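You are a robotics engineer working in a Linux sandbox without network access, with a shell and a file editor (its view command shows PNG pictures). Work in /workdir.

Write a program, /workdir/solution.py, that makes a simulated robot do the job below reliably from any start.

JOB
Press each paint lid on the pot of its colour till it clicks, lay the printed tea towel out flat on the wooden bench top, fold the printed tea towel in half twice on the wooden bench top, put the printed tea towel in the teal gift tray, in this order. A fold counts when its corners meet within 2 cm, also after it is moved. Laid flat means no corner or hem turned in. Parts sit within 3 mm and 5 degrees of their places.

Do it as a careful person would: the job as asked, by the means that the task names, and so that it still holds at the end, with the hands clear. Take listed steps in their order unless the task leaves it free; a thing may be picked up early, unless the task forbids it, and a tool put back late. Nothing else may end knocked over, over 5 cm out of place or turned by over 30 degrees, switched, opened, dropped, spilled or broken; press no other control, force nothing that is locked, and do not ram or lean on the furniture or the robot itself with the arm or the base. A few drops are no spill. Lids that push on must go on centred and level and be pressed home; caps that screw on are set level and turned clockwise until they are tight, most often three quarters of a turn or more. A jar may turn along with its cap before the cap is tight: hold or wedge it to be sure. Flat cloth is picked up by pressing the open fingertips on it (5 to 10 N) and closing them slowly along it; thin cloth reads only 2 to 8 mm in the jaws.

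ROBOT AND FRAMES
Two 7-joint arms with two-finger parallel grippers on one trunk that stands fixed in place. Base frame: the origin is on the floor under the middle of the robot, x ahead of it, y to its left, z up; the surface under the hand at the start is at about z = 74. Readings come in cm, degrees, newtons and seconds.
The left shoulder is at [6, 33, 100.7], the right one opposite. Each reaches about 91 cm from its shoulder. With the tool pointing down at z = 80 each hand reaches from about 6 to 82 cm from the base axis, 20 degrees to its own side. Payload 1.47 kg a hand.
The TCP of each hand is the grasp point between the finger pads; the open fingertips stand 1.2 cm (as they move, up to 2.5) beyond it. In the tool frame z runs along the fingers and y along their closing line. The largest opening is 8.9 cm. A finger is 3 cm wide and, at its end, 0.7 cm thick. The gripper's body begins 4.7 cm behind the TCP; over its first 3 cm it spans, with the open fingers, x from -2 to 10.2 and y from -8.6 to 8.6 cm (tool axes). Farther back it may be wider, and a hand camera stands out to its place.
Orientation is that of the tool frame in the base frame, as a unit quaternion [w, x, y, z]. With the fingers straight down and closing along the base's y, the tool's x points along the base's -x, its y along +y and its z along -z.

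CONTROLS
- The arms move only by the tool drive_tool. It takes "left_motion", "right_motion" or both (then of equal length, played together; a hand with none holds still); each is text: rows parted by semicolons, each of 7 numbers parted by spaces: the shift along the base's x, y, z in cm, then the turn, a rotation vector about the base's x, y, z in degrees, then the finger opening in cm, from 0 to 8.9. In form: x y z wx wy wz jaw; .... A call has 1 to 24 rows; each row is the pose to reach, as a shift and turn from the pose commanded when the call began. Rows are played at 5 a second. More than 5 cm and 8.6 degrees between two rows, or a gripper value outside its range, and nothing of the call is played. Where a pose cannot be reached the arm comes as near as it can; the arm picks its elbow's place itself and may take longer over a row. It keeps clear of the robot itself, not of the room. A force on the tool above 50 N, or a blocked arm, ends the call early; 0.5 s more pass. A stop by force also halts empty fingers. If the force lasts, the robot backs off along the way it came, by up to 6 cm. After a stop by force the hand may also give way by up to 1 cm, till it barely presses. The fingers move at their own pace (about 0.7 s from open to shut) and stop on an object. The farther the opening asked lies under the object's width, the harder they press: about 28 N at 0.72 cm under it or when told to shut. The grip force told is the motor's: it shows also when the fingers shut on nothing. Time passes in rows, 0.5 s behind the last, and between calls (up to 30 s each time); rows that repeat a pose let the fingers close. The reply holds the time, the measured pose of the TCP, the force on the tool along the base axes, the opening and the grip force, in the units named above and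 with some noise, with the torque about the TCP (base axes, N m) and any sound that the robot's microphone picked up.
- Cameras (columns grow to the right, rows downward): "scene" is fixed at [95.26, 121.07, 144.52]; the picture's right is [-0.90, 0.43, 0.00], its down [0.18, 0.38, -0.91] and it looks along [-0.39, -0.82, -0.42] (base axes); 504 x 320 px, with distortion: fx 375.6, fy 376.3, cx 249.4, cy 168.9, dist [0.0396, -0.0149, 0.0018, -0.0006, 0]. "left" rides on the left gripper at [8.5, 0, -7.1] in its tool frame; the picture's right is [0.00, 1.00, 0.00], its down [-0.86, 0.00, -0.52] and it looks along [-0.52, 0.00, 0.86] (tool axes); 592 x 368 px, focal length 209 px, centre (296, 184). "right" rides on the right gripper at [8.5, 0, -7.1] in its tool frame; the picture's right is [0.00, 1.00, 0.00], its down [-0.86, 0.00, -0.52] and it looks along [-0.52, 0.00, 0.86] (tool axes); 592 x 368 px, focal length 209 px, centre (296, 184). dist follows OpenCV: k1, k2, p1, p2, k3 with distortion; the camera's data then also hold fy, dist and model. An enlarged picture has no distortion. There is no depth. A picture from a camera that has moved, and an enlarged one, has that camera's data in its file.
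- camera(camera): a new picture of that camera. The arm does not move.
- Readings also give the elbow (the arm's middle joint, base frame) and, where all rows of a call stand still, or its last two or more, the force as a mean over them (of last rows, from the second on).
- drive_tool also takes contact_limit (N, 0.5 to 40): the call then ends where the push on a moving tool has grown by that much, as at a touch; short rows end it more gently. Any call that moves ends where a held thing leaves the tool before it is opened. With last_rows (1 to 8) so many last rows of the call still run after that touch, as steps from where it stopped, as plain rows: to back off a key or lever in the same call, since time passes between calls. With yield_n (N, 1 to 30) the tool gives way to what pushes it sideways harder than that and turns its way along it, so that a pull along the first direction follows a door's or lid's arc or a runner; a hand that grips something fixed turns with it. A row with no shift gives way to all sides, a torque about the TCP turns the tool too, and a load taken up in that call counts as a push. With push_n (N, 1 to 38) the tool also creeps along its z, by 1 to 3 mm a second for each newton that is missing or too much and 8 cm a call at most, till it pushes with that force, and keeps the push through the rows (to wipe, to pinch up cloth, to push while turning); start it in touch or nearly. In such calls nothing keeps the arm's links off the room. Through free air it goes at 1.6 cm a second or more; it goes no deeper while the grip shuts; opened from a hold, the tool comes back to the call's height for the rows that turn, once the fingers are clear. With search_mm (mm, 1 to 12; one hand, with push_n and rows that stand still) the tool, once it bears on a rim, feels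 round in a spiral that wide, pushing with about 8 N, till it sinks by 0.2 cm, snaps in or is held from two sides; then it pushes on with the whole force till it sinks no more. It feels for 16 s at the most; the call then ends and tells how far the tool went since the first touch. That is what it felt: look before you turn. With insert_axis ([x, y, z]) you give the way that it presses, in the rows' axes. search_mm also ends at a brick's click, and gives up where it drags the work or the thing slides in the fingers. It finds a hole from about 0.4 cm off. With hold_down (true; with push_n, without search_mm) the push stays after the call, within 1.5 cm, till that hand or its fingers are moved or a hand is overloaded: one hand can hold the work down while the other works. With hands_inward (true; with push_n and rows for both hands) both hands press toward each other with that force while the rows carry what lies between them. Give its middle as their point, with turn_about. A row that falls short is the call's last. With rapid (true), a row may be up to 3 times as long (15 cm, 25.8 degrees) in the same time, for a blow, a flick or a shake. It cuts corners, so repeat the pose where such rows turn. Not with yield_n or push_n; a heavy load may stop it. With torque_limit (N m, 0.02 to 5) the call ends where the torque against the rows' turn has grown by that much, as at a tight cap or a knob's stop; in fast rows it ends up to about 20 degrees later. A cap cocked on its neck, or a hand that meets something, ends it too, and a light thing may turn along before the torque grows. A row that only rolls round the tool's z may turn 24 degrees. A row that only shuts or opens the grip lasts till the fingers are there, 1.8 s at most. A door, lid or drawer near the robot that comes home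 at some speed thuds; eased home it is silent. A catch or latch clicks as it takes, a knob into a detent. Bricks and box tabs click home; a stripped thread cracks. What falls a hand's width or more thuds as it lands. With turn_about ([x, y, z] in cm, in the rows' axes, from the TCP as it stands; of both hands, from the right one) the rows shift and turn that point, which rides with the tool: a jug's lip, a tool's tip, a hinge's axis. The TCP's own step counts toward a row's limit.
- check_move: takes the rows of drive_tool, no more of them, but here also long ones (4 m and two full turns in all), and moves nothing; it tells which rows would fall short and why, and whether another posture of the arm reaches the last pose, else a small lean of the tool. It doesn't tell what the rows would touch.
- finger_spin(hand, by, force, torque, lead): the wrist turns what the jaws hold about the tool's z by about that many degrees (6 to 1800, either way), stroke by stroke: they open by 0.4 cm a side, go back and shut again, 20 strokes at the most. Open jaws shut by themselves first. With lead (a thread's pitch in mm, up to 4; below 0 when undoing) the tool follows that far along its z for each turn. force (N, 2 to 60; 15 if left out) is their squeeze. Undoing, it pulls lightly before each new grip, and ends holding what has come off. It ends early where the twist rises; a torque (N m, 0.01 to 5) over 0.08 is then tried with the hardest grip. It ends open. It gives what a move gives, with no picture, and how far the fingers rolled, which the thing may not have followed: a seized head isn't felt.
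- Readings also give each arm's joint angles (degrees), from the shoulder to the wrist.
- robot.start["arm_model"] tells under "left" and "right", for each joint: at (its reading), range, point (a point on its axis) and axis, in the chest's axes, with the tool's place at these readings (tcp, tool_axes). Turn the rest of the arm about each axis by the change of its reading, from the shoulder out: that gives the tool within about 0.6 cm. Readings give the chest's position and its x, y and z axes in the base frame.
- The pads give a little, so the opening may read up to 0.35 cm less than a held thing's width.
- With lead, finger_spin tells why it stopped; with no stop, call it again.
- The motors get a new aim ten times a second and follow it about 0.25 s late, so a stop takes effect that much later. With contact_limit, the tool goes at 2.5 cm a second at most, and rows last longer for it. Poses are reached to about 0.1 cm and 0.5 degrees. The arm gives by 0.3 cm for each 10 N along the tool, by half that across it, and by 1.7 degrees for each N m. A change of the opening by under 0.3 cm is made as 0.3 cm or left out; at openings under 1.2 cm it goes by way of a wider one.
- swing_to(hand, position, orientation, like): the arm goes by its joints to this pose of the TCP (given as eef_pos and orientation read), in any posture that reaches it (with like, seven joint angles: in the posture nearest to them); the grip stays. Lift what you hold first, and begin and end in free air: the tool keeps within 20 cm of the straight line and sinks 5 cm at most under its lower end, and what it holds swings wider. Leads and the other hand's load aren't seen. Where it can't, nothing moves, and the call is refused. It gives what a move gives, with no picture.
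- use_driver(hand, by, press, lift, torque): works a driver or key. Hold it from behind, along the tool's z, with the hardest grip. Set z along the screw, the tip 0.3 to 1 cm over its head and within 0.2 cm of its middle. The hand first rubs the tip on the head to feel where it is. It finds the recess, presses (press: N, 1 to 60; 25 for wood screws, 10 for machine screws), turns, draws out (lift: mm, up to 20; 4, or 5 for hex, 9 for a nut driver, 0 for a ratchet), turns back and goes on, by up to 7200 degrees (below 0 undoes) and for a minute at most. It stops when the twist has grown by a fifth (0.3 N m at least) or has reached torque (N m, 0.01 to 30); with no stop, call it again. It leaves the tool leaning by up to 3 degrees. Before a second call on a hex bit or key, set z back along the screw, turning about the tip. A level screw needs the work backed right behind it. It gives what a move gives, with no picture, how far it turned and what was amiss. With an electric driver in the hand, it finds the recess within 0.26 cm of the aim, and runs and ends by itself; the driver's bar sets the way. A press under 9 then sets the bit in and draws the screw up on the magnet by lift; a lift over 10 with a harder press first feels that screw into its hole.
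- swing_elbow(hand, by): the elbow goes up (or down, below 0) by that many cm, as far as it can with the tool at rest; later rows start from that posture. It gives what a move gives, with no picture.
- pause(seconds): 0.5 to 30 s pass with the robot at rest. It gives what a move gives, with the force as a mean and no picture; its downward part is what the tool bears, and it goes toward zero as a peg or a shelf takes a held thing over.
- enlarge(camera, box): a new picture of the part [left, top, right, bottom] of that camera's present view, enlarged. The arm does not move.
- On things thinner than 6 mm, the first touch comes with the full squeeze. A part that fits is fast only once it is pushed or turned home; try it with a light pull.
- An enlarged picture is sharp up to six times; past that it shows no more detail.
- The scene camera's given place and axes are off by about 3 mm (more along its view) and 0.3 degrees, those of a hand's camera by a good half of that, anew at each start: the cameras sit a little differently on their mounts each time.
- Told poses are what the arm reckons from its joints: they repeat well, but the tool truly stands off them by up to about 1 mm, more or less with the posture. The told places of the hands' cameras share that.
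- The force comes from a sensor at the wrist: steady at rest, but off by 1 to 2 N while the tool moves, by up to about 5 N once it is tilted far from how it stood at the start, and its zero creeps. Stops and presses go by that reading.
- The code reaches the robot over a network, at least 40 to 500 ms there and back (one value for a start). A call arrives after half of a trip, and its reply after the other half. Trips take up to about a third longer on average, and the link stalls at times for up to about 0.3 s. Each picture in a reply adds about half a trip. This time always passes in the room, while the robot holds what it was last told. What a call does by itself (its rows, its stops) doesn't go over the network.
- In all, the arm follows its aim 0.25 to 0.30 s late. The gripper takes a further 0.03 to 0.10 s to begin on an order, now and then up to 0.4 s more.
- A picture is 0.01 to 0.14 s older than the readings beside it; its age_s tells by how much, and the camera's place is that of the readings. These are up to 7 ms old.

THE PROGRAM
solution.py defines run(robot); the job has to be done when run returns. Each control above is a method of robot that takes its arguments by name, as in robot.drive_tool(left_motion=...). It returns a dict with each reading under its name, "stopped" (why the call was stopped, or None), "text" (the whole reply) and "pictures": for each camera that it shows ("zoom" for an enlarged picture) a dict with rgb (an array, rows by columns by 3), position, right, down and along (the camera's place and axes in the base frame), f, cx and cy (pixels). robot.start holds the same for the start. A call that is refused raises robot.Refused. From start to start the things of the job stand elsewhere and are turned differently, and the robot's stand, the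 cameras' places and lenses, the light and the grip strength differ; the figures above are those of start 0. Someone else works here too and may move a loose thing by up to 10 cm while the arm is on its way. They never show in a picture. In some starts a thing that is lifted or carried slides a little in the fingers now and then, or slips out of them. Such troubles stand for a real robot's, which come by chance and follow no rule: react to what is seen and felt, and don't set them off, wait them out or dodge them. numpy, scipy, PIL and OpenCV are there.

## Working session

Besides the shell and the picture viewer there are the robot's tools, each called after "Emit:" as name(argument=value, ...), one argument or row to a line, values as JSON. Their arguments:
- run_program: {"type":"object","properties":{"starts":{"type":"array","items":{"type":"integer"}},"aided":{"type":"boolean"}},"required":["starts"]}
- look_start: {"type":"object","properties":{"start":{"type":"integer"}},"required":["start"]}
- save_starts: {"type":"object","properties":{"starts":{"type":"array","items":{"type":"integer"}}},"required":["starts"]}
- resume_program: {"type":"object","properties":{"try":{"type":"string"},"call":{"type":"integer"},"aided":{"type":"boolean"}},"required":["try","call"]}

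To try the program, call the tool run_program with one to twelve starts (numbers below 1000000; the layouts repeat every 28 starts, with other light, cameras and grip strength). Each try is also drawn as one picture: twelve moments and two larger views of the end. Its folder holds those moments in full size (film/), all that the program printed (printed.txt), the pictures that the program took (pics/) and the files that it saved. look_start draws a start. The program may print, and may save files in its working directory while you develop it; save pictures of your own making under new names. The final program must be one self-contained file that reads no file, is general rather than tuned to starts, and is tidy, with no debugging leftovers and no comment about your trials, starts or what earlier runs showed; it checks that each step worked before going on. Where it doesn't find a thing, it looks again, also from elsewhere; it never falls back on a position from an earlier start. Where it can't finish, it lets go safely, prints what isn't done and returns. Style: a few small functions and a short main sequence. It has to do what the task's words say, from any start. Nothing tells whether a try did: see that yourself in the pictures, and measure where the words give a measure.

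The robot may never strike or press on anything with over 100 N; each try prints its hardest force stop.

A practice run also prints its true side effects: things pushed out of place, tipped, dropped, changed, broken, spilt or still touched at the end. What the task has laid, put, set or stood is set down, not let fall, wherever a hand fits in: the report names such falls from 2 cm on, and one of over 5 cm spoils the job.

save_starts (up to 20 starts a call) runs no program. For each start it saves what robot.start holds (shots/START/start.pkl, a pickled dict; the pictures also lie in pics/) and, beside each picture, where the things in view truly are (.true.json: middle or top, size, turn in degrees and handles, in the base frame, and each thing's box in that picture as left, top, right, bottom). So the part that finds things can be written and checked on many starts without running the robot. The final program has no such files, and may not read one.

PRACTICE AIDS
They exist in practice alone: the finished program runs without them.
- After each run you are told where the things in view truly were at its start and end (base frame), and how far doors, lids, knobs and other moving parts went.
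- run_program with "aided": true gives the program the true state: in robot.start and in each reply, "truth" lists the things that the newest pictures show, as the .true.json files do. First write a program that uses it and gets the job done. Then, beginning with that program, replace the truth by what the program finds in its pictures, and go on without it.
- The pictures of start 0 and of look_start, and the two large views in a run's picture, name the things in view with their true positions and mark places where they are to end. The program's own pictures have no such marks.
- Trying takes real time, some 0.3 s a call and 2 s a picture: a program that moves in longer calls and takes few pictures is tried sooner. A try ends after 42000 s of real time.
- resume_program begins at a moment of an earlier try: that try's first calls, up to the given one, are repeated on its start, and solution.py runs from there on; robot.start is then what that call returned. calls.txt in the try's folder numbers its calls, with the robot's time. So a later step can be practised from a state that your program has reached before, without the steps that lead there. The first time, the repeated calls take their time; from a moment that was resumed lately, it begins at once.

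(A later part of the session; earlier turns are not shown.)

```bash
cd /workdir; cat src/cloth.py
```

```text
X, Y = np.eye(2)
FACING = {"left": 270.0, "right": 90.0}
CROSSWISE = {"left": 180.0, "right": 90.0}
BITES, GAP, HEM, INSET, LAYER = (3.0, 3.4, 3.8), 1.2, 2.1, 1.5, 0.13
LET_FALL = (1.3, 0, 0), (2, 0, 0), (2.7, 0, 0.1), (3.4, 0, 0.3), (3.4, 0, 0.8), (3.4, 0, 2), (3.4, 0, 3.2)
PAT_DOWN = (1.3, 0, 0), (2.3, 0, 0.5), (3.4, 0, 0.9), (3.4, 0, 0.9), (2.4, 1, 0.8), (1.4, 2, 0.2), (1.4, 2, 0), (1.4, 2, 1), (1.4, 2, 5.5)
UNROLL = (1.3, 0, 0), (2.3, 0, 0), (3.4, 0, 0), (3.4, 0.8, 0), (2.6, 1.6, 0), (1.8, 2.4, 0), (1.4, 3, 0), (1.4, 3, 1), (1.4, 3, 5.5)
LEAVE = (1.3, 0, 0), (2, 0, 0.3), (2, 0, 1.5), (2, 0, 3.2)
Bite = collections.namedtuple("Bite", "xy out yaw")
Edge = collections.namedtuple("Edge", "way side layers left right")
Grip = collections.namedtuple("Grip", "yaw inset depth skew", defaults=(3.0, 0))
LOOSE_EDGES = [Edge(way, -1, 1, Grip(270, inset), Grip(yaw, 2.5)) for way, yaw in ((90, 90), (22, 270)) for inset in (2.5, 4.5)]
SINGLE_EDGE = Edge(90, -1, 1, Grip(270, 1.9), Grip(90, 1.9))
DOUBLE_EDGE = Edge(0, -1, 2, Grip(270, 1.9, 3.2), Grip(270, 2.8, 3.2))
SPINE = Edge(0, -1, 4, Grip(270, 3.0, 2.8), Grip(270, 3.0, 2.8))


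def way_of(ends):
    """The way from an edge's right end, which is given last, to its left one."""
    return unit(ends[0] - ends[1])


def raised(p, by):
    return p + vec(0, 0, by, 0, 0, 0)


def level_reach(hand, p, limit=63.8):
    """The pose, leaning as far as it takes to reach it, but so that both fingertips stay on one level."""
    way = toward(p[3]) * np.sign(toward(p[3]) @ (p[:2] - SHOULDER[hand][:2]))
    p = p.copy()
    for _ in range(15):
        if stretch(hand, p) > limit and way @ unit(p[:2] - SHOULDER[hand][:2]) > 0.3:
            p += vec(0, 0, 0.04, 0, *(2 * way))
    return reachable(hand, p, limit + 0.4)


def levelled(poses, limit=63.8):
    """The poses within reach; a right hand that stands before the left one leans along with it, so that the wrists keep apart."""
    leaning = {h: level_reach(h, p, limit) for h, p in poses.items()}
    if len(poses) == 2 and poses["left"][0] > poses["right"][0] + 8:
        leaning["right"] = level_reach("right", poses["right"] + leaning["left"] - poses["left"], limit)
    return leaning


def abreast(middle, height, span, yaws=FACING, across=Y):
    """Poses for both hands; across points from the right one to the left one."""
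    return {h: reachable(h, pose(middle + SIDE[h] * across * span / 2, TOP + height, yaws[h] + heading(across) - 90)) for h in HANDS}


def over(hand, xy, height, yaw=180.0):
    return {hand: reachable(hand, pose(xy, TOP + height, yaw))}


def apart(bot):
    return norm(bot.pose("left")[:3] - bot.pose("right")[:3])


def carry(bot, *stations, **options):
    """Takes the hands through the stations and makes sure that they got there."""
    stopped = bot.follow({h: [s[h] for s in stations] for h in stations[0]}, **options)["stopped"]
    if stopped or bot.misses(stations[-1]):
        raise Setback(stopped or "a hand fell short")


class Bench:
    """The bench's near edge, the tray, and the middle of the free lane to the right of it."""

    def __init__(self, bot):
        self.bot = bot
        for xy in ((48, 25), (40, 40), (55, 30), (45, 15)):
            self.post = over("left", xy, 42)
            carry(bot, self.post, jaw=OPEN)
            pic = bot.look("left")
            if self.find_tray(pic):
                break
        else:
            raise Setback("the tray is not to be seen")
        self.post = over("left", (48, max(25, self.tray[1] + 2)), 42)
        self.lane = np.clip(0, self.tray[1] - 45, self.tray[1] - 39)
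        scene = Scene(pic, TOP, ((10, self.lane - 5), (60, self.lane + 22)))
        self.edge = np.median(scene.xy[np.argmax(ndi.binary_opening(scene.wood, iterations=3) | scene.cloth, 0), 0, 0])
        self.area = vec(self.edge, self.lane - 27), vec(self.edge + 76, self.tray[1] + 24)

    def find_tray(self, *pics):
        """The tray is what shows teal both on the level of its rim and on that of its foot."""
        levels = [(Scene(pic, TOP), Scene(pic, TOP + TRAY_HEIGHT)) for pic in pics]
        teal = ndi.binary_opening(np.any([foot.teal & rim.teal for foot, rim in levels], 0), iterations=2)
        if not teal.any():
            return False
        middle, size, angle = cv2.minAreaRect(np.float32(levels[0][0].xy[largest(ndi.binary_dilation(teal, iterations=20), teal) & teal]))
        log("TRAYSEEN", vec(*middle), vec(*size), angle, TRUTH.get("towel tray", {}).get("top"), TRUTH.get("towel tray", {}).get("yaw"))
        if abs(np.sort(size) - TRAY_SIZE).max() > 2.5:
            return False
        self.tray, self.tray_way = vec(*middle), toward(nearest_turn(angle + 90 * (size[1] > size[0]), 90, 180))
        return True

    def free(self, xy, margin):
        """Whether these places keep that far from the bench's edge and the tray's walls."""
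        beyond_wall = (abs((xy - self.tray) @ np.array([right_of(self.tray_way), self.tray_way]).T) - TRAY_SIZE / 2).max(-1)
        return (abs(beyond_wall) > margin) & (xy > self.area[0] + margin - (2.5, 0)).all(-1)

    def has_room(self, bite, opening):
        middle, half = bite.xy + bite.out * opening / 2, toward(bite.yaw + 90) * (opening / 2 + 0.3)
        return self.free(np.linspace(middle - half, middle + half), 1.9).all()

    def see(self, hand, around=None, radius=9, height=0.2, plain=0.0):
        if around is None:
            return Scene(self.bot.look(hand), TOP + height, self.area)
        return Scene(self.bot.look(hand), TOP + height, (np.maximum(around - radius, self.area[0]), around + radius), 0.1 if radius < 15 else 0.2, plain)

    def overview(self):
        carry(self.bot, self.post | over("right", (self.edge + 27, self.lane - 6.5), 38, 90), jaw=OPEN)
        log("JOINTS", *[self.bot.state[h + "_joint angles"] for h in HANDS])
        for h in HANDS:
            self.bot.relax(h)
        self.find_tray(self.bot.look("left"))
        return self.see("right")

    def close_view(self, xy, yaw=180):
        carry(self.bot, over("left", self.bot.pose("left")[:2] + 12 * Y, 22, self.bot.pose("left")[3]))
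        carry(self.bot, self.post | over("right", xy, 22, yaw), jaw=OPEN)
        self.find_tray(self.bot.look("left"))
        scene = self.see("right", height=0.5)
        log("FOLDED", vec(*cv2.minAreaRect(np.float32(scene.points()))[1]), scene.area(), TW())
        return scene

    def ends_below(self, guesses, side, height, radius=9):
        """Each hand's close view of its end of an edge."""
        return np.array([self.see(h, guesses[i], radius, height, 0.01).ends(way_of(guesses), side)[i] for i, h in enumerate(HANDS)])


def above(bites, height):
    return levelled({h: pose(bite.xy, TOP + height, bite.yaw) for h, bite in bites.items()})


def finger_loads(bot, hand, unloaded, spread):
    """The sum of the forces on the two fingertips, and by how much the outer one bears more."""
    force, torque = np.split(bot.wrench(hand) - unloaded, 2)
    torque = 100 * torque - np.cross(TIP * pointing(bot.pose(hand)), force)
    return force[2], 2 * torque[:2] @ right_of(spread) / (spread @ spread)


def stroke(bot, bites, jaws, thickness, base, force, heights=(8, 3.5, 1.5), balanced=False):
    """One fingertip holds the cloth down at the bite, while the other one, farther out and that much lower, goes through these openings."""
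    def touching(h, jaw):
        height = bases[h] + drops[h] * (1 - min(jaw, 3) / 6)
        return pose(bites[h].xy + bites[h].out * jaw / 2, TOP + height, bites[h].yaw, -bites[h].out * np.degrees(drops[h] / max(jaw, 3)))

    def at(jaw):
        return {h: advance(touching(h, jaw) + leans[h], TIP - tip_length(jaw)) for h in bites}

    bases, drops = dict.fromkeys(bites, base + 0.05), dict.fromkeys(bites, thickness)
    hardest = {h: max((raised(touching(h, jaw), 2) for jaw in jaws), key=lambda p: stretch(h, p)) for h in bites}
    leans = {h: p - hardest[h] for h, p in levelled(hardest).items()}
    carry(bot, *({h: reachable(h, raised(p, z), 64.2) for h, p in at(jaws[0]).items()} for z in heights), jaw=jaws[0])
    unloaded, now = {h: bot.wrench(h) for h in bites}, at(jaws[0])
    carry(bot, now, step=0.4)
    for _ in range(6):
        loads = {h: finger_loads(bot, h, unloaded[h], bite.out * (jaws[0] + 0.7)) for h, bite in bites.items()}
        log("LOAD", *[vec(*loads[h], drops[h], bases[h]) for h in bites])
        if all(press > 0.6 * force - 2.7 and (not balanced or press - abs(excess - 1) > 0.55 * force) for press, excess in loads.values()):
            break
        for h, (press, excess) in loads.items():
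            tilt = 0.12 * np.clip((1 - excess) / press, -1, 1) if balanced and press > 3 else 0
            drops[h] += tilt
            bases[h] += np.clip((press - force) / 18, -force / 25, 0.6) - tilt / 2
        bot.play({h: [[*motion(now[h], p), jaws[0]]] for h, p in at(jaws[0]).items()})
        now = at(jaws[0])
    log("PRESS")
    if max(loads.values())[0] > 35:
        raise Setback("the fingers stand on something")
    bot.play({h: [[*motion(now[h], at(jaw)[h]), jaw] for jaw in jaws] for h in bites})


def pinch(bot, bench, bites, opening, thickness, base=0.0, force=7):
    """Ploughs the cloth up against the inner fingertip and lifts it. Returns whether the fingers hold any."""
    if not all(bench.has_room(bite, opening) for bite in bites.values()):
        raise Setback("no room for the fingers")
    stroke(bot, bites, (*np.arange(opening, 1.3, -0.5), 0), thickness, base, force)
    bot.follow({h: [p] for h, p in above(bites, 2.7 + thickness).items()}, step=1.5)
    return all(0.15 < bot.width(h) < 2.5 for h in bites)


def release(bot, outs, steps):
    """Opens outward only, so that the hem between the fingers falls that way; steps give opening, advance and rise."""
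    rows = {}
    for h, out in outs.items():
        way, back = rotation(bot.pose(h)).apply([[0, 1, 0], [0, 0, -1]])
        way, back = way * np.sign(way[:2] @ out), back if back[0] < 0 else vec(0, 0, 1)
        rows[h] = [[*(way * jaw / 2 + vec(*out, 0) * ahead + back * max(rise, -way[2] * jaw)), 0, 0, 0, jaw] for jaw, ahead, rise in steps]
    bot.play(rows)


def grip_spots(bench, scene, hand):
    points = scene.xy[ndi.distance_transform_edt(scene.cloth) * scene.cell > 2.6]
    return points[bench.free(points, 5.2) & (abs(norm(points - SHOULDER[hand][:2]) - 49) < 29) & (SIDE[hand] * (points[:, 1] - bench.lane) > -20)]


def take_anywhere(bot, bench, scene, hand, away_from):
    """Pinches the top layer as far from that point as the hand can."""
    spots = grip_spots(bench, scene, hand)
    if not len(spots):
        raise Setback("the towel is out of reach")
    spot = spots[np.argmax(norm(spots - away_from))]
    yaw = heading(spot - SHOULDER[hand][:2]) + 180
    if stretch(hand, pose(spot, TOP + 3)) < 63.8:
        yaw = nearest_turn(heading(spot - away_from) + 90, 180, 180)
    out = toward(nearest_turn(yaw + 90, heading(spot - scene.points().mean(0)), 180))
    for opening, *touch in ((4.0, 0, 0.3, 7), (6.0, 0.25, 0, 12)):
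        if pinch(bot, bench, {hand: Bite(spot - out * opening / 2, out, yaw)}, opening, *touch):
            return
    raise Setback("the fingers did not get the towel")


def take_corner(bot, bench, hand, corner, depth, yaw):
    bite = Bite(corner.xy + corner.short * INSET + corner.long * depth, -corner.long, nearest_turn(heading(corner.short), yaw, 180))
    held = bench.has_room(bite, depth + GAP) and pinch(bot, bench, {hand: bite}, depth + GAP, LAYER)
    zoom(bot, [hand], "corner")
    return held


def drop_end(bot, hand):
    carry(bot, over(hand, bot.pose(hand), 2.5, bot.pose(hand)[3]), step=3)
    bot.play({hand: [[0, 0, rise, 0, 0, 0, 3.5] for rise in (0, 3, 7)]})


def fetch(bot, bench):
    """The left hand brings the towel into the lane. Returns the right hand's view of it and where it was let go."""
    for offset in (8, -12, 24):
        carry(bot, over("left", bench.tray + (15, offset), 30, 270) | over("right", (bench.edge + 22, bench.lane - 32), 30, 90))
        scene = bench.see("left", height=2)
        if len(grip_spots(bench, scene, "left")):
            break
    take_anywhere(bot, bench, scene, "left", scene.points().mean(0) + (10, 10))
    end = vec(bench.edge + 50, bench.lane + 22)
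    carry(bot, over("left", bot.pose("left")[:2] - (4, 4), 36), over("left", (bench.edge + 5, bench.lane + 2), 46))
    carry(bot, over("left", end, 8), step=3.5)
    drop_end(bot, "left")
    carry(bot, bench.post | over("right", (bench.edge + 20, bench.lane + 3), 23, 90), jaw=OPEN)
    bot.relax("right")
    scene = bench.see("right")
    log("FETCHED", TW())
    return scene, end


def trail(bot, bench, scene, away_from):
    """The right hand drags the towel up over the bench's edge, so that a corner comes last. Returns how far it went."""
    start, end = vec(bench.edge - 5, min(bench.lane + 10, 0)), vec(bench.edge + 57, bench.lane - 13)
    take_anywhere(bot, bench, scene, "right", away_from)
    carry(bot, over("right", bot.pose("right"), 15), over("right", (bench.edge + 13, bench.lane), 50), over("right", start, 58))
    carry(bot, over("right", start, 44), over("right", (start + end) / 2, 20), over("right", end, 8), over("right", end - (17, 9), 17), step=4.2)
    bot.relax("right")
    return start, end


def take_tip(bot, bench, start, end):
    """The left hand takes the trailing corner, if that is far enough from the right one. Returns how far."""
    for depth in BITES:
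        carry(bot, over("left", start + (17, 0), 23, 270), jaw=OPEN)
        scene = bench.see("left", start + (17, -7), 22)
        if scene.area() < 10:
            return 0
        tip = scene.farthest(start - end)
        inward = unit(scene.points()[norm(scene.points() - tip) < 8].mean(0) - tip)
        seen = [c for c in scene.corners() if norm(c.xy - tip) < 4]
        log("TIP", depth, norm(tip - end), [(np.round(c.xy, 1).tolist(), round(c.flaw, 2)) for c in scene.corners(1)], bot.width("right"), DIST(bot.pose("right")), DIST(vec(*tip, TOP)))
        if norm(tip - end) < 42:
            return 0
        if take_corner(bot, bench, "left", seen[0] if seen else Corner(tip - right_of(inward) * INSET, inward, right_of(inward), 1), depth, 240):
            return norm(tip - end)
    return 0


def take_diagonal(bot, bench, scene):
    """Returns a span that the hands can spread to."""
    scene, end = (scene, scene.points().mean(0) + (-4, 4)) if len(grip_spots(bench, scene, "right")) else fetch(bot, bench)
    for _ in range(4):
        start, end = trail(bot, bench, scene, end)
        length = take_tip(bot, bench, start, end)
        if length:
            return min(length - 2.5, 44)
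        carry(bot, bench.post | over("right", end - (10, 0), 6), jaw={"left": OPEN})
        drop_end(bot, "right")
        scene = bench.overview()
    raise Setback("no two opposite corners found")


def lay_diagonal(bot, bench, span):
    """Laid down by its diagonal the towel shows its other corners. The right hand lets go."""
< truncated lines 292-346 >
... for grip in edge[-2:]) + deeper + GAP

    def bites_for(self, middle, across, side):
        """Side is 1 or -1 for an edge that lies facing to the right or left of its way, and 0 for one that the towel hangs from."""
        bites, turn = {}, nearest_turn(heading(across), self.edge.way) - 90
        for h, grip in zip(HANDS, self.edge[-2:]):
            ways = np.array([side * right_of(across), SIDE[h] * across])
            out = toward(grip.skew) @ ways
            xy = middle + (-grip.depth, self.length / 2 - grip.inset) @ ways - out * self.deeper
            bites[h] = Bite(xy, out, grip.yaw + turn + side * SIDE[h] * grip.skew)
        return bites

    def poses(self, middle, across, side, height):
        return {h: reachable(h, pose(bite.xy, TOP + height, bite.yaw), 62.2) for h, bite in self.bites_for(middle, across, side).items()}

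    def lifted(self, back, height, flat=1):
        across = way_of(self.ends)
        return self.poses(self.ends.mean(0) - self.edge.side * right_of(across) * back, across, self.edge.side * flat, height)

    def possible(self, bench):
        return (way_of(self.ends) @ toward(self.edge.way) > 0.85 and 15.5 < norm(self.bites["left"].xy - self.bites["right"].xy) < SHORT
                and all(bench.has_room(bite, self.opening) and 22.5 < norm(bite.xy - SHOULDER[h][:2]) < 77 for h, bite in self.bites.items()))


def close_on(bot, bench, hold):
    """Returns whether all layers came up with the fingers."""
    thickness, force = {1: (LAYER, 7), 2: (0.21, 13), 4: (0.42, V.get('force', 15))}[hold.edge.layers]
    stroke(bot, hold.bites, (*np.arange(hold.opening, 1.3, -0.5), 0), thickness, 0, force, (5.5, 3, 1.5), hold.edge.layers > 1)
    far = np.argmax(hold.ends[:, 0])
    if hold.edge.layers > 1:
        zoom(bot, [HANDS[far]], "shut")
        log("SHUT", bot.pose(HANDS[far])[:3], TW())
    with contextlib.suppress(Setback):
        if hold.edge.layers == 1:
            carry(bot, above(hold.bites, 2.8), step=1.5)
            return min(map(bot.width, HANDS)) > 0.15
        if hold.edge.layers == 4:
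            carry(bot, hold.lifted(0, 2.5), hold.lifted(0, 6.5), step=2)
            return 0.29 < bot.width("left") < 0.85 and bot.width("right") > 0.15
        carry(bot, hold.lifted(0, 2.5), hold.lifted(7, 6.5, 0.45), step=2)
        behind = bench.see(HANDS[far], hold.ends[far], 12).cover(hold.ends[far] - 2 * X, 4)
        log("BEHIND", behind)
        return min(map(bot.width, HANDS)) > 0.15 and behind < 0.06
    return False


def take_edge(bot, bench, scene, edge):
    """Lifts all layers of the edge by its two ends."""
    hold = Hold(edge, scene.ends(scene.axis(toward(edge.way)), edge.side))
    for deeper in (0, 0.6, 1.2):
        carry(bot, above({h: bite._replace(xy=bite.xy + 2 * bite.out) for h, bite in hold.bites.items()}, 10), jaw=OPEN)
        hold = Hold(edge, bench.ends_below(hold.ends, edge.side, 0.4 if edge.layers == 1 else 1.1), deeper)
        log("ENDS", edge.layers, deeper, *hold.ends, TW())
        if not hold.possible(bench):
            raise Setback("the edge is out of shape")
        held = close_on(bot, bench, hold)
        zoom(bot, HANDS, "edge")
        log("HELD", held, *[bot.width(h) for h in HANDS], *[bot.pose(h)[:3] for h in HANDS], TW())
        if held:
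            return hold
        carry(bot, hold.lifted(-0.3, 2), hold.lifted(-0.5, 0.3 + 0.1 * edge.layers), step=1.5)
        release(bot, {h: bite.out for h, bite in hold.bites.items()}, LET_FALL)
    raise Setback("the fingers did not get the whole edge")


def set_down(bot, goal, out):
    carry(bot, *({h: p + vec(*(-back * out), rise, 0, 0, 0) for h, p in goal.items()} for back, rise in ((2, 3), (0, 1.2), (0, 0.4), (0, 0))), step=2.5)


def comb_out(bot, bench, yaws, span):
    """Hangs the towel in front of the bench, draws it up over the edge and lays it down at full length."""
    length, tail = LONG - HEM, vec(max(bench.edge + 4, 27), bench.lane)
    too_far = norm(tail + (LONG, span / 2) - SHOULDER["left"][:2]) - 80
    tail[1] += np.clip(too_far, 0, 2)
    way = toward(np.clip(1.5 * (too_far - 4), 0, 4.5))
    grip = span, yaws, -right_of(way)
    front, end = tail - way * (tail[0] - bench.edge + 5), tail + way * length
    carry(bot, abreast(front + (15, 2), 30, span - 1, {h: (bot.pose(h)[3] + yaws[h]) / 2 for h in HANDS}), abreast(front, LONG + 2, *grip))
    carry(bot, *(abreast(xy, z, *grip) for xy, z in ((front, LONG - 10), (front + 31 * way, 7), (end - 6 * way, 4))), step=3.8)
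    set_down(bot, {h: p - vec(*(2.7 * way), 0, 0, 0, 0) for h, p in abreast(end + 2.7 * way, 0.85, *grip).items()}, way)
    release(bot, dict.fromkeys(HANDS, way), PAT_DOWN)
    log("COMBED", tail, TW())


def loose_edge(bench, scene):
    """A short edge that the hands can take, with an end that the print shows to be a corner."""
    for edge in LOOSE_EDGES if scene.area() > 0.62 * LONG * SHORT else ():
        across = scene.axis(toward(edge.way))
        ends = scene.ends(across)
        known = any(norm(c.xy - end) < 3 and abs(c.short @ across) > 0.8 for c in scene.corners(0.6) for end in ends)
        if known and Hold(edge, ends).possible(bench):
            return edge


def spread(bot, bench, scene, edge):
    """Combs the towel out by this loose edge, or else by a short edge that is first found in the heap."""
    if edge:
        take_edge(bot, bench, scene, edge)
        yaws = {"left": edge.left.yaw, "right": edge.right.yaw}
        comb_out(bot, bench, yaws, pull_taut(bot, bench, yaws, SHORT - edge.left.inset - edge.right.inset)[0])
    else:
        take_ear(bot, bench, take_diagonal(bot, bench, scene))
        span, twist = pull_taut(bot, bench, CROSSWISE, SHORT - 2)
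        comb_out(bot, bench, FACING | {"left": 90 if twist < 0 and span > 25 else 270}, span)


def flatten(bot, bench):
    passes = 0
    for turn in range(14):
        scene = bench.overview()
        edge = passes < 3 and loose_edge(bench, scene)
        log("VIEW_flat", turn, scene.lies_flat(), edge and edge.way, scene.cloth.sum() * 0.04 / 1680, TW(), [(np.round(c.xy, 1).tolist(), round(c.flaw, 2)) for c in scene.corners(1)])
        if passes and scene.lies_flat() and Hold(SINGLE_EDGE, scene.ends(scene.axis(Y))).possible(bench):
            return scene
        LATE(bot)
        passes = passes + 1 if edge else 0
        try:
            spread(bot, bench, scene, edge)
        except Setback as trouble:
            log("SETBACK", trouble, [f.name for f in _tb.extract_tb(trouble.__traceback__)][1:])
            let_go(bot, bench)
            passes *= 3
    raise Setback("the towel does not lie flat")


def loosen(bot, hold, middle, across, side, steps):
    zoom(bot, HANDS, "down")
    log("DOWN", *[bot.pose(h)[:3] for h in HANDS], TW())
    release(bot, {h: bite.out for h, bite in hold.bites_for(middle, across, side).items()}, steps)
    zoom(bot, HANDS, "loose")
    log("LOOSE", TW())
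    carry(bot, hold.poses(middle, across, side, 5), hold.poses(middle, across, side, 10))


def lay_edge(bot, hold, middle, across, side, height, steps):
    set_down(bot, hold.poses(middle, across, side, height), side * right_of(across))
    loosen(bot, hold, middle, across, side, steps)


def turn_over(bot, bench, scene, edge, low, high, arc, level):
    """Lifts the edge toward the opposite one, whose middle is first drawn within these bounds. Returns the hold and the ends of the lower half."""
    ends = scene.ends(scene.axis(toward(edge.way)), -edge.side)
    across, hold = way_of(ends), take_edge(bot, bench, scene, edge)
    ends += ends.mean(0).clip(low, high) - ends.mean(0)
    carry(bot, *(hold.poses(ends.mean(0) - right_of(across) * back, across, side, height) for back, height, side in arc), step=2.8)
    ends = bench.ends_below(ends, 1, level, 8.5)
    log("TAILS", *ends, norm(ends[0] - ends[1]) - hold.length, TW())
    if abs(norm(ends[0] - ends[1]) - hold.length) > 3:
        raise Setback("the lower half is out of shape")
    return hold, ends


def fold_along(bot, bench, scene):
    """Turns the near half over onto the far one, and keeps up with it where it slides ahead."""
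    arc = (29, 26, 0), (22, 20.5, 0), (14, 13, 0)
    hold, ends = turn_over(bot, bench, scene, SINGLE_EDGE, None, (max(bench.edge + 28, 55), bench.tray[1] - 40), arc, 0.4)
    for back, height in ((6, 7), (2, 3.7), (0, 1.6), (0, V["low1"])):
        across, out = way_of(ends), right_of(way_of(ends))
        goal = ends + np.outer(V["beyond1"], out)
        middle, across = goal.mean(0) - V["aside1"] * across, way_of(goal)
        carry(bot, hold.poses(middle - back * out, across, 1, height), step=2.5)
        if 1 < height < 4:
            with contextlib.suppress(Setback):
                ahead = (bench.ends_below(ends, 1, 0.4, 6) - ends) @ out
                ends = ends + np.outer(ahead.clip(0, 2.5), out)
                log("SLID", back, ahead, TW())
    loosen(bot, hold, middle, across, 1, V["release1"])
    carry(bot, hold.poses(middle, across, 1, 10), jaw=OPEN)
    for h in HANDS:
        bot.look(h, (176, 85, 416, 234))
    log("CORNERS 0", *ends, TW())
    GROSS()
    return bench.close_view(middle - X * LONG / 4)


def fold_across(bot, bench, scene):
    """Turns the left half over onto the right one, corners on corners."""
    arc = (25, 13, 0), (16, 12, 0), (10, 9, 0.4), (6, 7, 0.7)
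    hold, ends = turn_over(bot, bench, scene, V["double"], (0, min(-12, bench.tray[1] - 38)), None, arc, 1.1)
    across = way_of(ends)
    middle = ends[0] + across * (V["along2"] - hold.length / 2) + right_of(across) * V["beyond2"]
    lay_edge(bot, hold, middle, across, 1, 0.88, V["release2"])
    return bench.close_view(middle + Y * SHORT / 4)


def sweep(bot, pin, start, end, level, force):
    """The right hand holds the layers down, while the left one strokes their slack out from start to end."""
    yaw = nearest_turn(heading(end - start) + 90, 270, 180)
    now = levelled({"left": pose(end, level + 2.5, yaw), "right": pose(pin, level + 2.5, yaw)})
    now["left"][:2] = start
    carry(bot, {h: reachable(h, raised(p, 5)) for h, p in now.items()}, now, jaw=0)
    unloaded, forces = {h: bot.force(h)[2] for h in HANDS}, {"left": force, "right": 11}
    rises = dict.fromkeys(HANDS, -1.85)
    for _ in range(7):
        bot.play({h: [[0, 0, rise * part, 0, 0, 0, 0] for part in ((0.6, 0.8, 1) if rise < -1 else (1,))] for h, rise in rises.items()})
        excess = {h: (bot.force(h)[2] - unloaded[h]) / forces[h] - 1 for h in HANDS}
        log("PINS", *[vec(bot.force(h)[2] - unloaded[h], bot.pose(h)[2] - level) for h in HANDS])
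        if max(map(abs, excess.values())) < 0.3:
            break
        rises = {h: np.clip(excess[h] * forces[h] / 18, -0.3, 0.6) for h in HANDS}
    bot.play({"left": [[*shift, 0, 0, 0, 0, 0] for shift in np.linspace((0, 0), end - start, int(norm(end - start)) + 2)[1:]]})
    carry(bot, {h: reachable(h, raised(bot.pose(h), 4)) for h in HANDS})
    zoom(bot, ["left"], "swept")
    log("SWEPT", TW())


def peer(bot, hand, corner, out):
    carry(bot, over(hand, corner + 3 * out, 12, nearest_turn(heading(-out), 180)), over(hand, corner + 3 * out, 6.5, nearest_turn(heading(-out), 180)), jaw=OPEN)
    bot.look(hand, (216, 150, 376, 250))
    log("PEER", TW())
    carry(bot, over(hand, corner, 14, bot.pose(hand)[3]))


def smooth(bot, bench, scene):
    ends = scene.ends(scene.axis(X), 1)
    along = way_of(ends)
    out = right_of(along)
    sweep(bot, ends[1] + 3.5 * along - 5 * out, ends[0] - 5 * along - 2.6 * out, ends[0] + 0.3 * along - 2.6 * out, TOP, V["sweep"])
    scene = bench.close_view(ends[0] - 3 * along - 9.5 * out, 270)
    log("JUDGE", TW())
    peer(bot, "right", scene.corner(along, out), unit(along + out))
    return scene


def put_in_tray(bot, bench, scene):
    """Lifts the folded towel by its last fold and draws it into the tray over the far wall."""
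    hold, across = take_edge(bot, bench, scene, V["spine"]), bench.tray_way
    start, angle, far = hold.ends.mean(0), heading(way_of(hold.ends)), right_of(across)
    way = (0, 0, 11), (0, 0.05, 17), (0.1, 0.3, 21), (0.5, 0.7, 22), (1, 1, 22)
    carry(bot, *(hold.poses(start + (bench.tray + 11.5 * far - start) * gone, toward(angle + (90 - angle) * turned), -1, z) for gone, turned, z in way), step=3.5)
    bot.look("scene"); log("HUNG", TW())
    descent = (11.5, 17.5), (6, 16), (1.5, 12.5), (-2.3, 8), (-5.3, 5.5)
    carry(bot, *(hold.poses(bench.tray + far * ahead - across, across, -1, z) for ahead, z in descent), step=2)
    lay_edge(bot, hold, bench.tray - 9.6 * far - across, across, -1, 1.1, LEAVE)


def let_go(bot, bench):
    """Lays down in the lane whatever the hands still hold, and lifts them clear."""
    for h in HANDS:
        bot.relax(h)
    holding = [h for h in HANDS if bot.jaw[h] == 0 and bot.width(h) > 0.08]
    if holding and max(bot.pose(h)[2] for h in holding) > TOP + 8:
        middle = np.mean([bot.pose(h)[:2] for h in HANDS], 0)
        spread = {h: (bot.pose(h)[:2] - middle) * min(1, 45 / apart(bot)) for h in HANDS}
        bot.follow({h: [reachable(h, pose(vec(bench.edge + ahead, bench.lane + 3) + spread[h], TOP + height, bot.pose(h)[3]))
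                        for ahead, height in ((16, 42), (36, 25), (36, 5))] for h in HANDS})
    bot.fingers(HANDS, 4)
    for h in sorted(HANDS, key=lambda h: -bot.pose(h)[0]):
        clear = raised(bot.pose(h), max(0, TOP + 14 - bot.pose(h)[2]))
        bot.go(h, *(reachable(h, clear + vec(0, SIDE[h] * aside, 0, 0, 0, 0)) for aside in (0, 10)))


V.update(double=DOUBLE_EDGE, spine=SPINE)


def pack_towel(bot, bench, scene=None):
    scene = scene or flatten(bot, bench)
    finish(bot, bench, fold_along(bot, bench, scene))


def tray_view(bot, bench):
    carry(bot, over("left", bench.tray + (5, 1), 22, 90) | over("right", (bench.edge + 20, bench.tray[1] - 40), 24), jaw=OPEN)
    scene = Scene(bot.look("left"), TOP + 0.9, (bench.tray - 18, bench.tray + 18), 0.1)
    log("INTRAY", TW())
    return scene


def smooth_in_tray(bot, bench):
    """Strokes the slack that the lift has left in the top layer out along the hems, one fingertip holding down behind the other."""
    carry(bot, over("right", bot.pose("right")[:2] - 8 * Y, 16, bot.pose("right")[3]))
    scene = tray_view(bot, bench)
    ends = scene.ends(scene.axis(bench.tray_way), -1)
    along, out = way_of(ends), right_of(way_of(ends))
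    for pin in (1.5, 7.5):
        bite = Bite(ends[0] - 3 * along + pin * out, out, heading(along))
        if bench.has_room(bite, 8.5):
            stroke(bot, {"left": bite}, np.arange(3.5, 8.6, 0.5), 0, 0.9, V["inch"], (6, 3, 1.5), True)
            bot.play({"left": [[0, 0, rise, 0, 0, 0, OPEN] for rise in (1, 4)]})
            bot.look("left"); log("INCHED", TW())
    scene = tray_view(bot, bench)


def finish(bot, bench, scene):
    scene = fold_across(bot, bench, scene)
    log("JUDGE", TW())
    GROSS2()
    put_in_tray(bot, bench, scene)
    smooth_in_tray(bot, bench)
```

```bash
cd /workdir; sed -n 288,350p src/cloth.py
```

```text
def lay_diagonal(bot, bench, span):
    """Laid down by its diagonal the towel shows its other corners. The right hand lets go."""
    near = vec(max(bench.edge + 6, 29), bench.lane + 20 - span / 2)
    carry(bot, abreast(near + (20, 0), 39, span, CROSSWISE), abreast(near + (36, 0), 37, span, CROSSWISE))
    carry(bot, *(abreast(near + (x, 0), z, span, CROSSWISE) for x, z in ((20, 20), (6, 7), (0, 4.5))), step=4)
    bot.play({"right": [[0, 0, rise, 0, 0, 0, 3.5] for rise in (0, 3, 7)]})


def find_ear(bot, bench):
    """The corner next to the one in the left hand, if it lies open."""
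    hold = bot.pose("left")[:2]
    carry(bot, over("right", hold + (24, -19), 24, 90), jaw=OPEN)
    scene = bench.see("right", hold + (28, -12), 22)
    points = scene.points()
    ear = points[np.argmax(points @ toward(25) - 3 * (norm(points - hold) - SHORT).clip(0))]
    short = unit(hold - ear)
    log("EARS", ear, norm(hold - ear), [(np.round(c.xy, 1).tolist(), round(c.flaw, 2), round(heading(c.short) - heading(short))) for c in scene.corners(1)], DIST(bot.pose("left")), DIST(vec(*ear, TOP)))
    seen = [c for c in scene.corners() if norm(c.xy - ear) < 6 and c.short @ short > 0.6]
    if norm(ear - hold) > 23 - 2 * bool(seen):
        return seen[0] if seen else Corner(ear, -right_of(short), short, 1)


def take_ear(bot, bench, span):
    """The right hand changes from the diagonal to the short edge."""
    for again in (False, True):
        if again:
            take_anywhere(bot, bench, bench.see("right"), "right", bot.pose("left")[:2])
        lay_diagonal(bot, bench, max(apart(bot), span - 3) if again else span)
        for depth in BITES:
            ear = find_ear(bot, bench)
            if not ear:
                break
            if take_corner(bot, bench, "right", ear, depth, 160):
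                return
    raise Setback("the fingers did not get the corner")


def pull_taut(bot, bench, yaws, limit):
    """Returns the span at which the held edge is taut, and how it twists the left hand."""
    middle, span = vec(bench.edge + 14, bench.lane + 2), np.clip(apart(bot), 23, 26)
    carry(bot, abreast(middle, 27, span, yaws))
    slack, twist = bot.force("left")[1], bot.state["left_ft_torque"][2]
    while span < limit and slack - bot.force("left")[1] < 4:
        span += 2.5 if span < 27 else 1.2
        carry(bot, abreast(middle, 27, span, yaws))
    log("NOTE U%.1f/%.1f/%.2f" % (span, slack - bot.force("left")[1], bot.state["left_ft_torque"][2] - twist))
    return min(span, limit, SHORT - 2 * INSET), bot.state["left_ft_torque"][2] - twist


class Hold:
    """The way both hands hold an edge of the towel, and where they have to be for any other place of it."""

    def __init__(self, edge, ends, deeper=0.0):
        self.edge, self.ends, self.deeper = edge, ends, deeper
        self.length = norm(ends[0] - ends[1])
        self.bites = self.bites_for(ends.mean(0), way_of(ends), edge.side)
        self.opening = max(toward(grip.skew) @ (grip.depth, grip.inset) for grip in edge[-2:]) + deeper + GAP

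    def bites_for(self, middle, across, side):
        """Side is 1 or -1 for an edge that lies facing to the right or left of its way, and 0 for one that the towel hangs from."""
        bites, turn = {}, nearest_turn(heading(across), self.edge.way) - 90
```

```bash
cd /workdir; cat src/clothsee.py src/dev.py src/devcloth.py src/e9.py src/e22.py
```

```text
LONG, SHORT = 48.0, 35.0
STARS = np.array([(2.67 + 10.67 * i, 3.5 + 7 * j) for i in range(2) for j in range(2)])
HEARTS = np.array([(8, 7), (8, 14), (18.67, 7)])
TRAY_SIZE, TRAY_HEIGHT = vec(22.5, 30), 3.5
BENCH_AREA = (10, -70), (105, 75)
Corner = collections.namedtuple("Corner", "xy long short flaw")


def largest(mask, weight=None):
    """The connected part of the mask that holds the most weight."""
    parts, count = ndi.label(mask)
    totals = ndi.sum(mask if weight is None else weight, parts, range(1, count + 1))
    return parts == 1 + np.argmax(totals) if count and max(totals) > 0 else mask & False


def flooded(rgb, inside, outside):
    """The inside, grown up to the sharpest edges that part it from the outside."""
    return cv2.watershed(np.uint8(rgb), np.int32(np.where(inside, 2, outside))) == 2


def shades(rgb):
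    return np.moveaxis(np.log(cv2.GaussianBlur(np.float32(rgb), (0, 0), 0.8) + 5), -1, 0)


def wood_colour(pic):
    """Warmth (red over blue) and blue of the bench top, which is the warmest large thing in the picture."""
    r, g, b = shades(pic["rgb"])
    brown = (r > 4.3) & (abs(r - b - 0.35) < 0.3) & (abs(r - g - 0.63 * (r - b)) < 0.05)
    if not brown.any():
        raise Setback("the bench is not to be seen")
    wood = brown & (r - b > np.percentile((r - b)[brown], 80) - 0.12)
    return np.median((r - b)[wood]), np.median(b[wood])


class Scene(Plan):
    """Wood, tray and towel as one picture shows them on the level z; plain is the weight of cloth that shows no print."""

    def __init__(self, pic, z=TOP, area=BENCH_AREA, cell=0.2, plain=0.0):
        super().__init__(pic, z, *area, cell)
        r, g, b = shades(self.rgb)
        warmth, blue = wood_colour(pic)
        self.clear = self.seen & (np.maximum(r, b) > 4.3)
        self.wood = self.clear & (r - b > warmth - 0.15) & (r - g < 0.45)
        self.teal = self.seen & (g - r > 0.35) & (b - g < 0.3)
        stars = self.clear & (b - g > 0.2) & (b - r > 0.3) & (g - r < 1.3 * (b - g))
        hearts = self.clear & (r - g > 0.4) & (r - g > 2.8 * (g - b))
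        blue = np.median(b[self.wood]) if self.wood.mean() > 0.1 else blue
        paleness = np.where(self.clear & (r - b < warmth - 0.1) & (g - r < 0.2), (warmth - r + b).clip(max=0.4) + b - blue, 0)
        pale, marks = paleness > (0.58 if plain else 0.8), stars | hearts
        sure = ndi.binary_closing(pale | marks, iterations=2)
        cloth = ndi.binary_opening(sure | flooded(self.rgb, sure, paleness < 0.25) & (paleness > 0.45), iterations=2)
        self.printed = pale & ndi.maximum_filter(marks, int(5 / cell))
        self.cloth = ndi.binary_fill_holes(largest(cloth, self.printed + plain * pale))
        self.stars, self.hearts = self.middles(self.clear & (b - g > 0.12) & (b - r > 0.18)), self.middles(hearts)

    def middles(self, marks):
        _, _, stats, middles = cv2.connectedComponentsWithStats(np.uint8(marks & self.cloth))
        return self.low + self.cell * middles[1:, ::-1][stats[1:, -1] * self.cell ** 2 > 1.3]

    def area(self):
        return self.cloth.sum() * self.cell ** 2

    def points(self):
        if self.area() < 4:
            raise Setback("the towel is not to be seen")
        return self.xy[self.cloth]

    def farthest(self, direction):
        return self.points()[np.argmax(self.points() @ direction)]

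    def axis(self, near):
        """The way of the outline's sides that is nearest to this one."""
        return toward(nearest_turn(cv2.minAreaRect(np.float32(self.points()))[2], heading(near), 90))

    def at(self, mask, xy):
        return ndi.map_coordinates(mask, ((np.atleast_2d(xy) - self.low) / self.cell).T, order=0)

    def cover(self, xy, radius):
        return (self.cloth | self.printed)[norm(self.xy - xy) < radius].mean()

    def corner(self, u, v, near=None):
        """The corner of the outline between the sides that face u and v."""
        points = self.points()
        points = points[norm(points - (self.farthest(u + v) if near is None else near)) < 3.5]
        return u * np.percentile(points @ u, 98) + v * np.percentile(points @ v, 98)

    def ends(self, across, side=-1):
        """The left and right end of the side that runs this way and faces to its left (-1) or right (1)."""
        return np.array([self.corner(side * right_of(across), SIDE[h] * across) for h in HANDS])

    def frames(self):
        """For each star, taken as a corner star, the corner that the print implies and the ways of its long and short edge."""
        for star, heart, turn in itertools.product(self.stars, self.hearts, (1, -1)):
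            if 5.2 < norm(heart - star) < 7.4:
                angle = heading(heart - star) - turn * heading(HEARTS[0] - STARS[0])
                axes = np.array([toward(angle), toward(angle + 90 * turn)])
                pairs = [(due, min(seen - star, key=lambda mark: norm(mark - due)))
                         for marks, seen in ((STARS[1:], self.stars), (HEARTS, self.hearts)) for due in (marks - STARS[0]) @ axes]
                angle += np.mean([nearest_turn(heading(mark) - heading(due), 0) for due, mark in pairs if norm(mark - due) < 1.7])
                axes = np.array([toward(angle), toward(angle + 90 * turn)])
                yield star - STARS[0] @ axes, axes

    def flaw(self, xy, axes):
        """How much the outline differs from a square corner here; the tip weighs most."""
        spots = np.mgrid[-3:5:0.25, -3:5:0.25].reshape(2, -1).T
        depth, places = spots.min(1), xy + spots @ axes
        wrong = np.where(depth > 0, ~self.at(self.cloth, places), self.at(self.cloth | ~self.seen, places))
        return np.sum(wrong * (abs(depth) > 0.6) / (1 + norm(spots) / 2)) / 16

    def corners(self, limit=0.25):
        """The towel's own corners that lie open on the bench."""
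        found = []
        for c in sorted((Corner(xy, *axes, self.flaw(xy, axes)) for xy, axes in self.frames()), key=lambda c: c.flaw):
            if c.flaw < limit and all(norm(c.xy - f.xy) > 6 for f in found):
                found.append(c._replace(xy=self.corner(-c.long, -c.short, c.xy)))
        return found

    def tips(self):
        """The four ends of the outline's diagonals, in order round it."""
        return np.array([self.farthest(toward(heading(self.axis((1, 0))) + a)) for a in (45, 135, 225, 315)])

    def lies_flat(self):
        """Whether the whole print shows, with full sides and a margin beyond each corner star."""
        if len(self.stars) < 25 or self.area() < LONG * SHORT:
            return False
        sides = list(zip(self.tips(), np.roll(self.tips(), -1, 0), (LONG, SHORT, LONG, SHORT)))
        gaps = ndi.distance_transform_edt(~self.cloth) * self.cell
        return all(norm(a - b) > full - 2 and self.at(gaps, np.linspace(a, b)).max() < 1.6 and norm(self.stars - a).min() > 2.8 for a, b, full in sides)


import os as _os, time as _time, json as _json, traceback as _tb
try:
    START = int(_os.getcwd().split("start")[-1].split("_")[0])
except ValueError:
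    START = -1
TRUTH = {}
CAP = [3400]


def log(*a):
    a = [np.round(x, 2).tolist() if isinstance(x, (np.ndarray, float, np.floating)) else x for x in a]
    if START < 0:
        print(*a)
        return
    with open("log.txt", "a") as f:
        print(*a, file=f)


class Spy:
    """Logs every call."""
    def __init__(self, robot):
        self._r = robot
        self.start = robot.start
        self.n = 0
        self.k = 0
        self.t0 = _time.time()
        TRUTH.update({t["name"]: t for t in robot.start.get("truth", [])})
        self.Refused = robot.Refused

    def __getattr__(self, name):
        f = getattr(self._r, name)

        def call(**kw):
            if _time.time() - self.t0 > CAP[0]:
                raise TimeoutError("cap")
            try:
                rep = f(**kw)
            except Exception as e:
                log("EXC", name, kw, repr(e))
                raise
            self.n += 1
            TRUTH.update({t["name"]: t for t in rep.get("truth", [])})
            head = "#%d [%.0f]" % (self.n, _time.time() - self.t0)
            if name in ("camera", "enlarge"):
                tw = {t["name"]: t for t in rep.get("truth", [])}.get("printed tea towel", {})
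                log(head, "PIC", self.k, *kw.values(), tw.get("own_corners", ""), tw.get("lies_open", ""), tw.get("top_z", ""))
                if "truth" in rep:
                    _json.dump(rep["truth"], open("truth%03d.json" % self.k, "w"))
                self.k += 1
            elif "time_s" in rep:
                b = Bot.__new__(Bot); b.state = rep
                hs = [h for h in HANDS if h + "_motion" in kw or kw.get("hand") == h]
                known = ("eef_pos", "orientation", "wrist_force", "ft_torque", "width", "finger_force", "joint angles", "elbow", "mean force", "joints allow")
                extra = [l for l in rep["text"].split("\n") if not l.startswith(("chest", "time_s", "stopped")) and not any(k in l.split(":")[0] for k in known)]
                log(head, "t=%.1f" % rep["time_s"], "" if name == "drive_tool" else name,
                    *["%s n=%d %s F%s w%.2f j7=%d |" % (h[0], kw.get(h + "_motion", "").count(";") + 1, np.round(b.pose(h), 2).tolist(), b.force(h).tolist(), b.width(h), rep[h + "_joint angles"][6]) for h in hs],
                    {k: v for k, v in kw.items() if "motion" not in k} or "", (rep["stopped"] or "")[:160], extra or "")
            return rep
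        return call


def resumed(robot, folder):
    """A bot for a resumed try, with the white balance of that try's first pictures."""
    pics = {}
    for h in HANDS:
        p = _json.load(open("/workdir/runs/%s/pics/000_%s.json" % (folder, h)))
        pics[h] = {k: np.array(v, float) if k in ("position", "right", "down", "along") else v for k, v in p.items()}
        pics[h]["rgb"] = cv2.imread("/workdir/runs/%s/pics/000_%s.png" % (folder, h))[:, :, ::-1].copy()
    spy = Spy(robot)
    spy.start = dict(robot.start, pictures=pics)
    return Bot(spy)


V = {"beyond1": (-0.7, 1.0), "beyond2": 0.3, "along2": 1.2, "aside1": 0.3, "sweep": 4, "inch": 10, "low1": 0.8}


def TW():
    t = TRUTH.get("printed tea towel", {})
    if "own_corners" not in t:
        return ""
    c = np.array(t["own_corners"])
    return "TW " + " ".join("(%.1f %.1f %.1f)" % (p[0], p[1], p[2] - 74) for p in c) + " xy %.1f xyz %.1f open %s top %.1f" % (
        norm((c[:, None] - c)[..., :2]).max(), norm(c[:, None] - c).max(), t.get("lies_open"), t["top_z"] - 74)


def DIST(p):
    return norm(np.array(TRUTH.get("printed tea towel", {}).get("own_corners", [[0, 0, 0]])) - p[:3]).round(1)


def zoom(bot, hands, tag):
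    for h in hands:
        bot.look(h, (166, 130, 426, 292))
    log("Z_" + tag, *[bot.width(h) for h in hands])


def GOOD_ENOUGH(turn):
    return turn >= 3 and TRUTH.get("printed tea towel", {}).get("lies_open", 0) >= 0.93


def LATE(bot):
    if _time.time() - getattr(bot.robot, "t0", 1e18) > CAP[0] - 900:
        raise TimeoutError("late")


def GROSS():
    c = np.array(TRUTH.get("printed tea towel", {}).get("own_corners", np.zeros((4, 3))))[:, :2]
    c = c[np.argsort(-c[:, 1])]
    if max(norm(c[0] - c[1]), norm(c[2] - c[3])) > 3.5:
        raise Setback("gross fold 1")


def GROSS2():
    c = np.array(TRUTH.get("printed tea towel", {}).get("own_corners", np.zeros((4, 3))))[:, :2]
    if norm(c[:, None] - c).max() > 4.5:
        raise Setback("gross fold 2")

STARTS = [533, 536, 539, 545, 552, 556, 557, 559, 561, 564, 567, 573]

def main(robot):
    bot = Bot(Spy(robot))
    k = STARTS.index(START) if START in STARTS else 0
    bench = Bench(bot)
    log("BENCH", bench.edge, bench.lane, TRUTH["wooden bench top"]["top"][0] - 40)
    for attempt in range(5):
        a, b, c = (k + attempt) % 2, (k // 2 + attempt) % 2, (k // 4 + k // 2 + k) % 2
        V.update(release1=UNROLL, release2=(LET_FALL, UNROLL)[b], double=DOUBLE_EDGE._replace(left=Grip(270, (1.9, 4.5)[a], 3.2)),
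                 spine=Edge(0, -1, 4, Grip(270, 3.0, (2.8, 3.4)[c]), Grip(270, 3.0, (2.8, 3.4)[c])))
        log("CHECK attempt", attempt, ("i1.9", "i4.5")[a], "LU"[b], ("s2.8", "s3.4")[c])
        try:
            pack_towel(bot, bench)
        except Setback as trouble:
            log("SETBACK", trouble, [f.name for f in _tb.extract_tb(trouble.__traceback__)][2:])
            let_go(bot, bench)


def run(robot):
    try:
        main(robot)
    except Exception:
        log(_tb.format_exc())

def edge_at(bot, h, spot, out):
    scene = Scene(bot.look(h), TOP + 0.15, (spot - 6, spot + 6), 0.05, 0.01)
    points = scene.points()
    points = points[abs((points - spot) @ right_of(out)) < 1.5]
    return spot + out * (np.percentile((points - spot) @ out, 99.7))


def page(bot, h, spot, out, yaw, legs, tag):
    jaw, tilt = 8.0, 1.8
    def at(edge, s, z):
        p = pose(edge - out * (s + jaw / 2), TOP + z + np.radians(tilt) * jaw / 2, yaw, -out * tilt)
        return advance(p, TIP - tip_length(jaw))
    carry(bot, {h: at(spot, -2, 7)}, jaw=jaw)
    edge = edge_at(bot, h, spot, out)
    carry(bot, {h: at(edge, -0.5, 1.0)})
    zero = bot.wrench(h)
    base = -0.1
    for _ in range(4):
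        carry(bot, {h: at(edge, -0.5, base)}, step=0.5)
        press = bot.force(h)[2] - zero[2]
        if 2.5 < press < 6:
            break
        base += np.clip((press - 4) / 25, -0.1, 0.3)
    log("LOADS", finger_loads(bot, h, zero, out * (jaw + 0.7)), base, edge)
    now = at(edge, -0.5, base)
    for leg in legs:
        bot.play({h: [[*motion(now, at(edge, s, z if z else base)), jaw] for s, z in leg]})
        now = at(edge, leg[-1][0], leg[-1][1] or base)
        bot.look(h, (176, 160, 316, 247))
        log("STEP", tag, leg[-1], TW())
    carry(bot, {h: at(edge, leg[-1][0], 7)}, step=2)


def ramp(s0, k, zs=(0, 0.5, 1, 1.6, 2.3, 3)):
    return [[(0, 0), (s0, 0)]] + [[(s0 + k * z, z) for z in np.linspace(a, b, 4)[1:]] for a, b in zip(zs, zs[1:])]


def run(robot):
    try:
        bot = resumed(robot, "042_start552")
        carry(bot, over("right", (45, -35), 22, 90))
        corner, along = vec(58, 9.1), toward(183.5)
        out = right_of(along)
        for inset, s0, k in ((9, 0.3, 0.7), (9, 0.8, 1.0), (1.7, 0.5, 0.8), (15, 0.3, 1.4), (1.7, 1.0, 1.0)):
            page(bot, "left", corner + inset * along, out, 183.5, ramp(s0, k), "i%g" % inset)
    except Exception:
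        log(_tb.format_exc())
```

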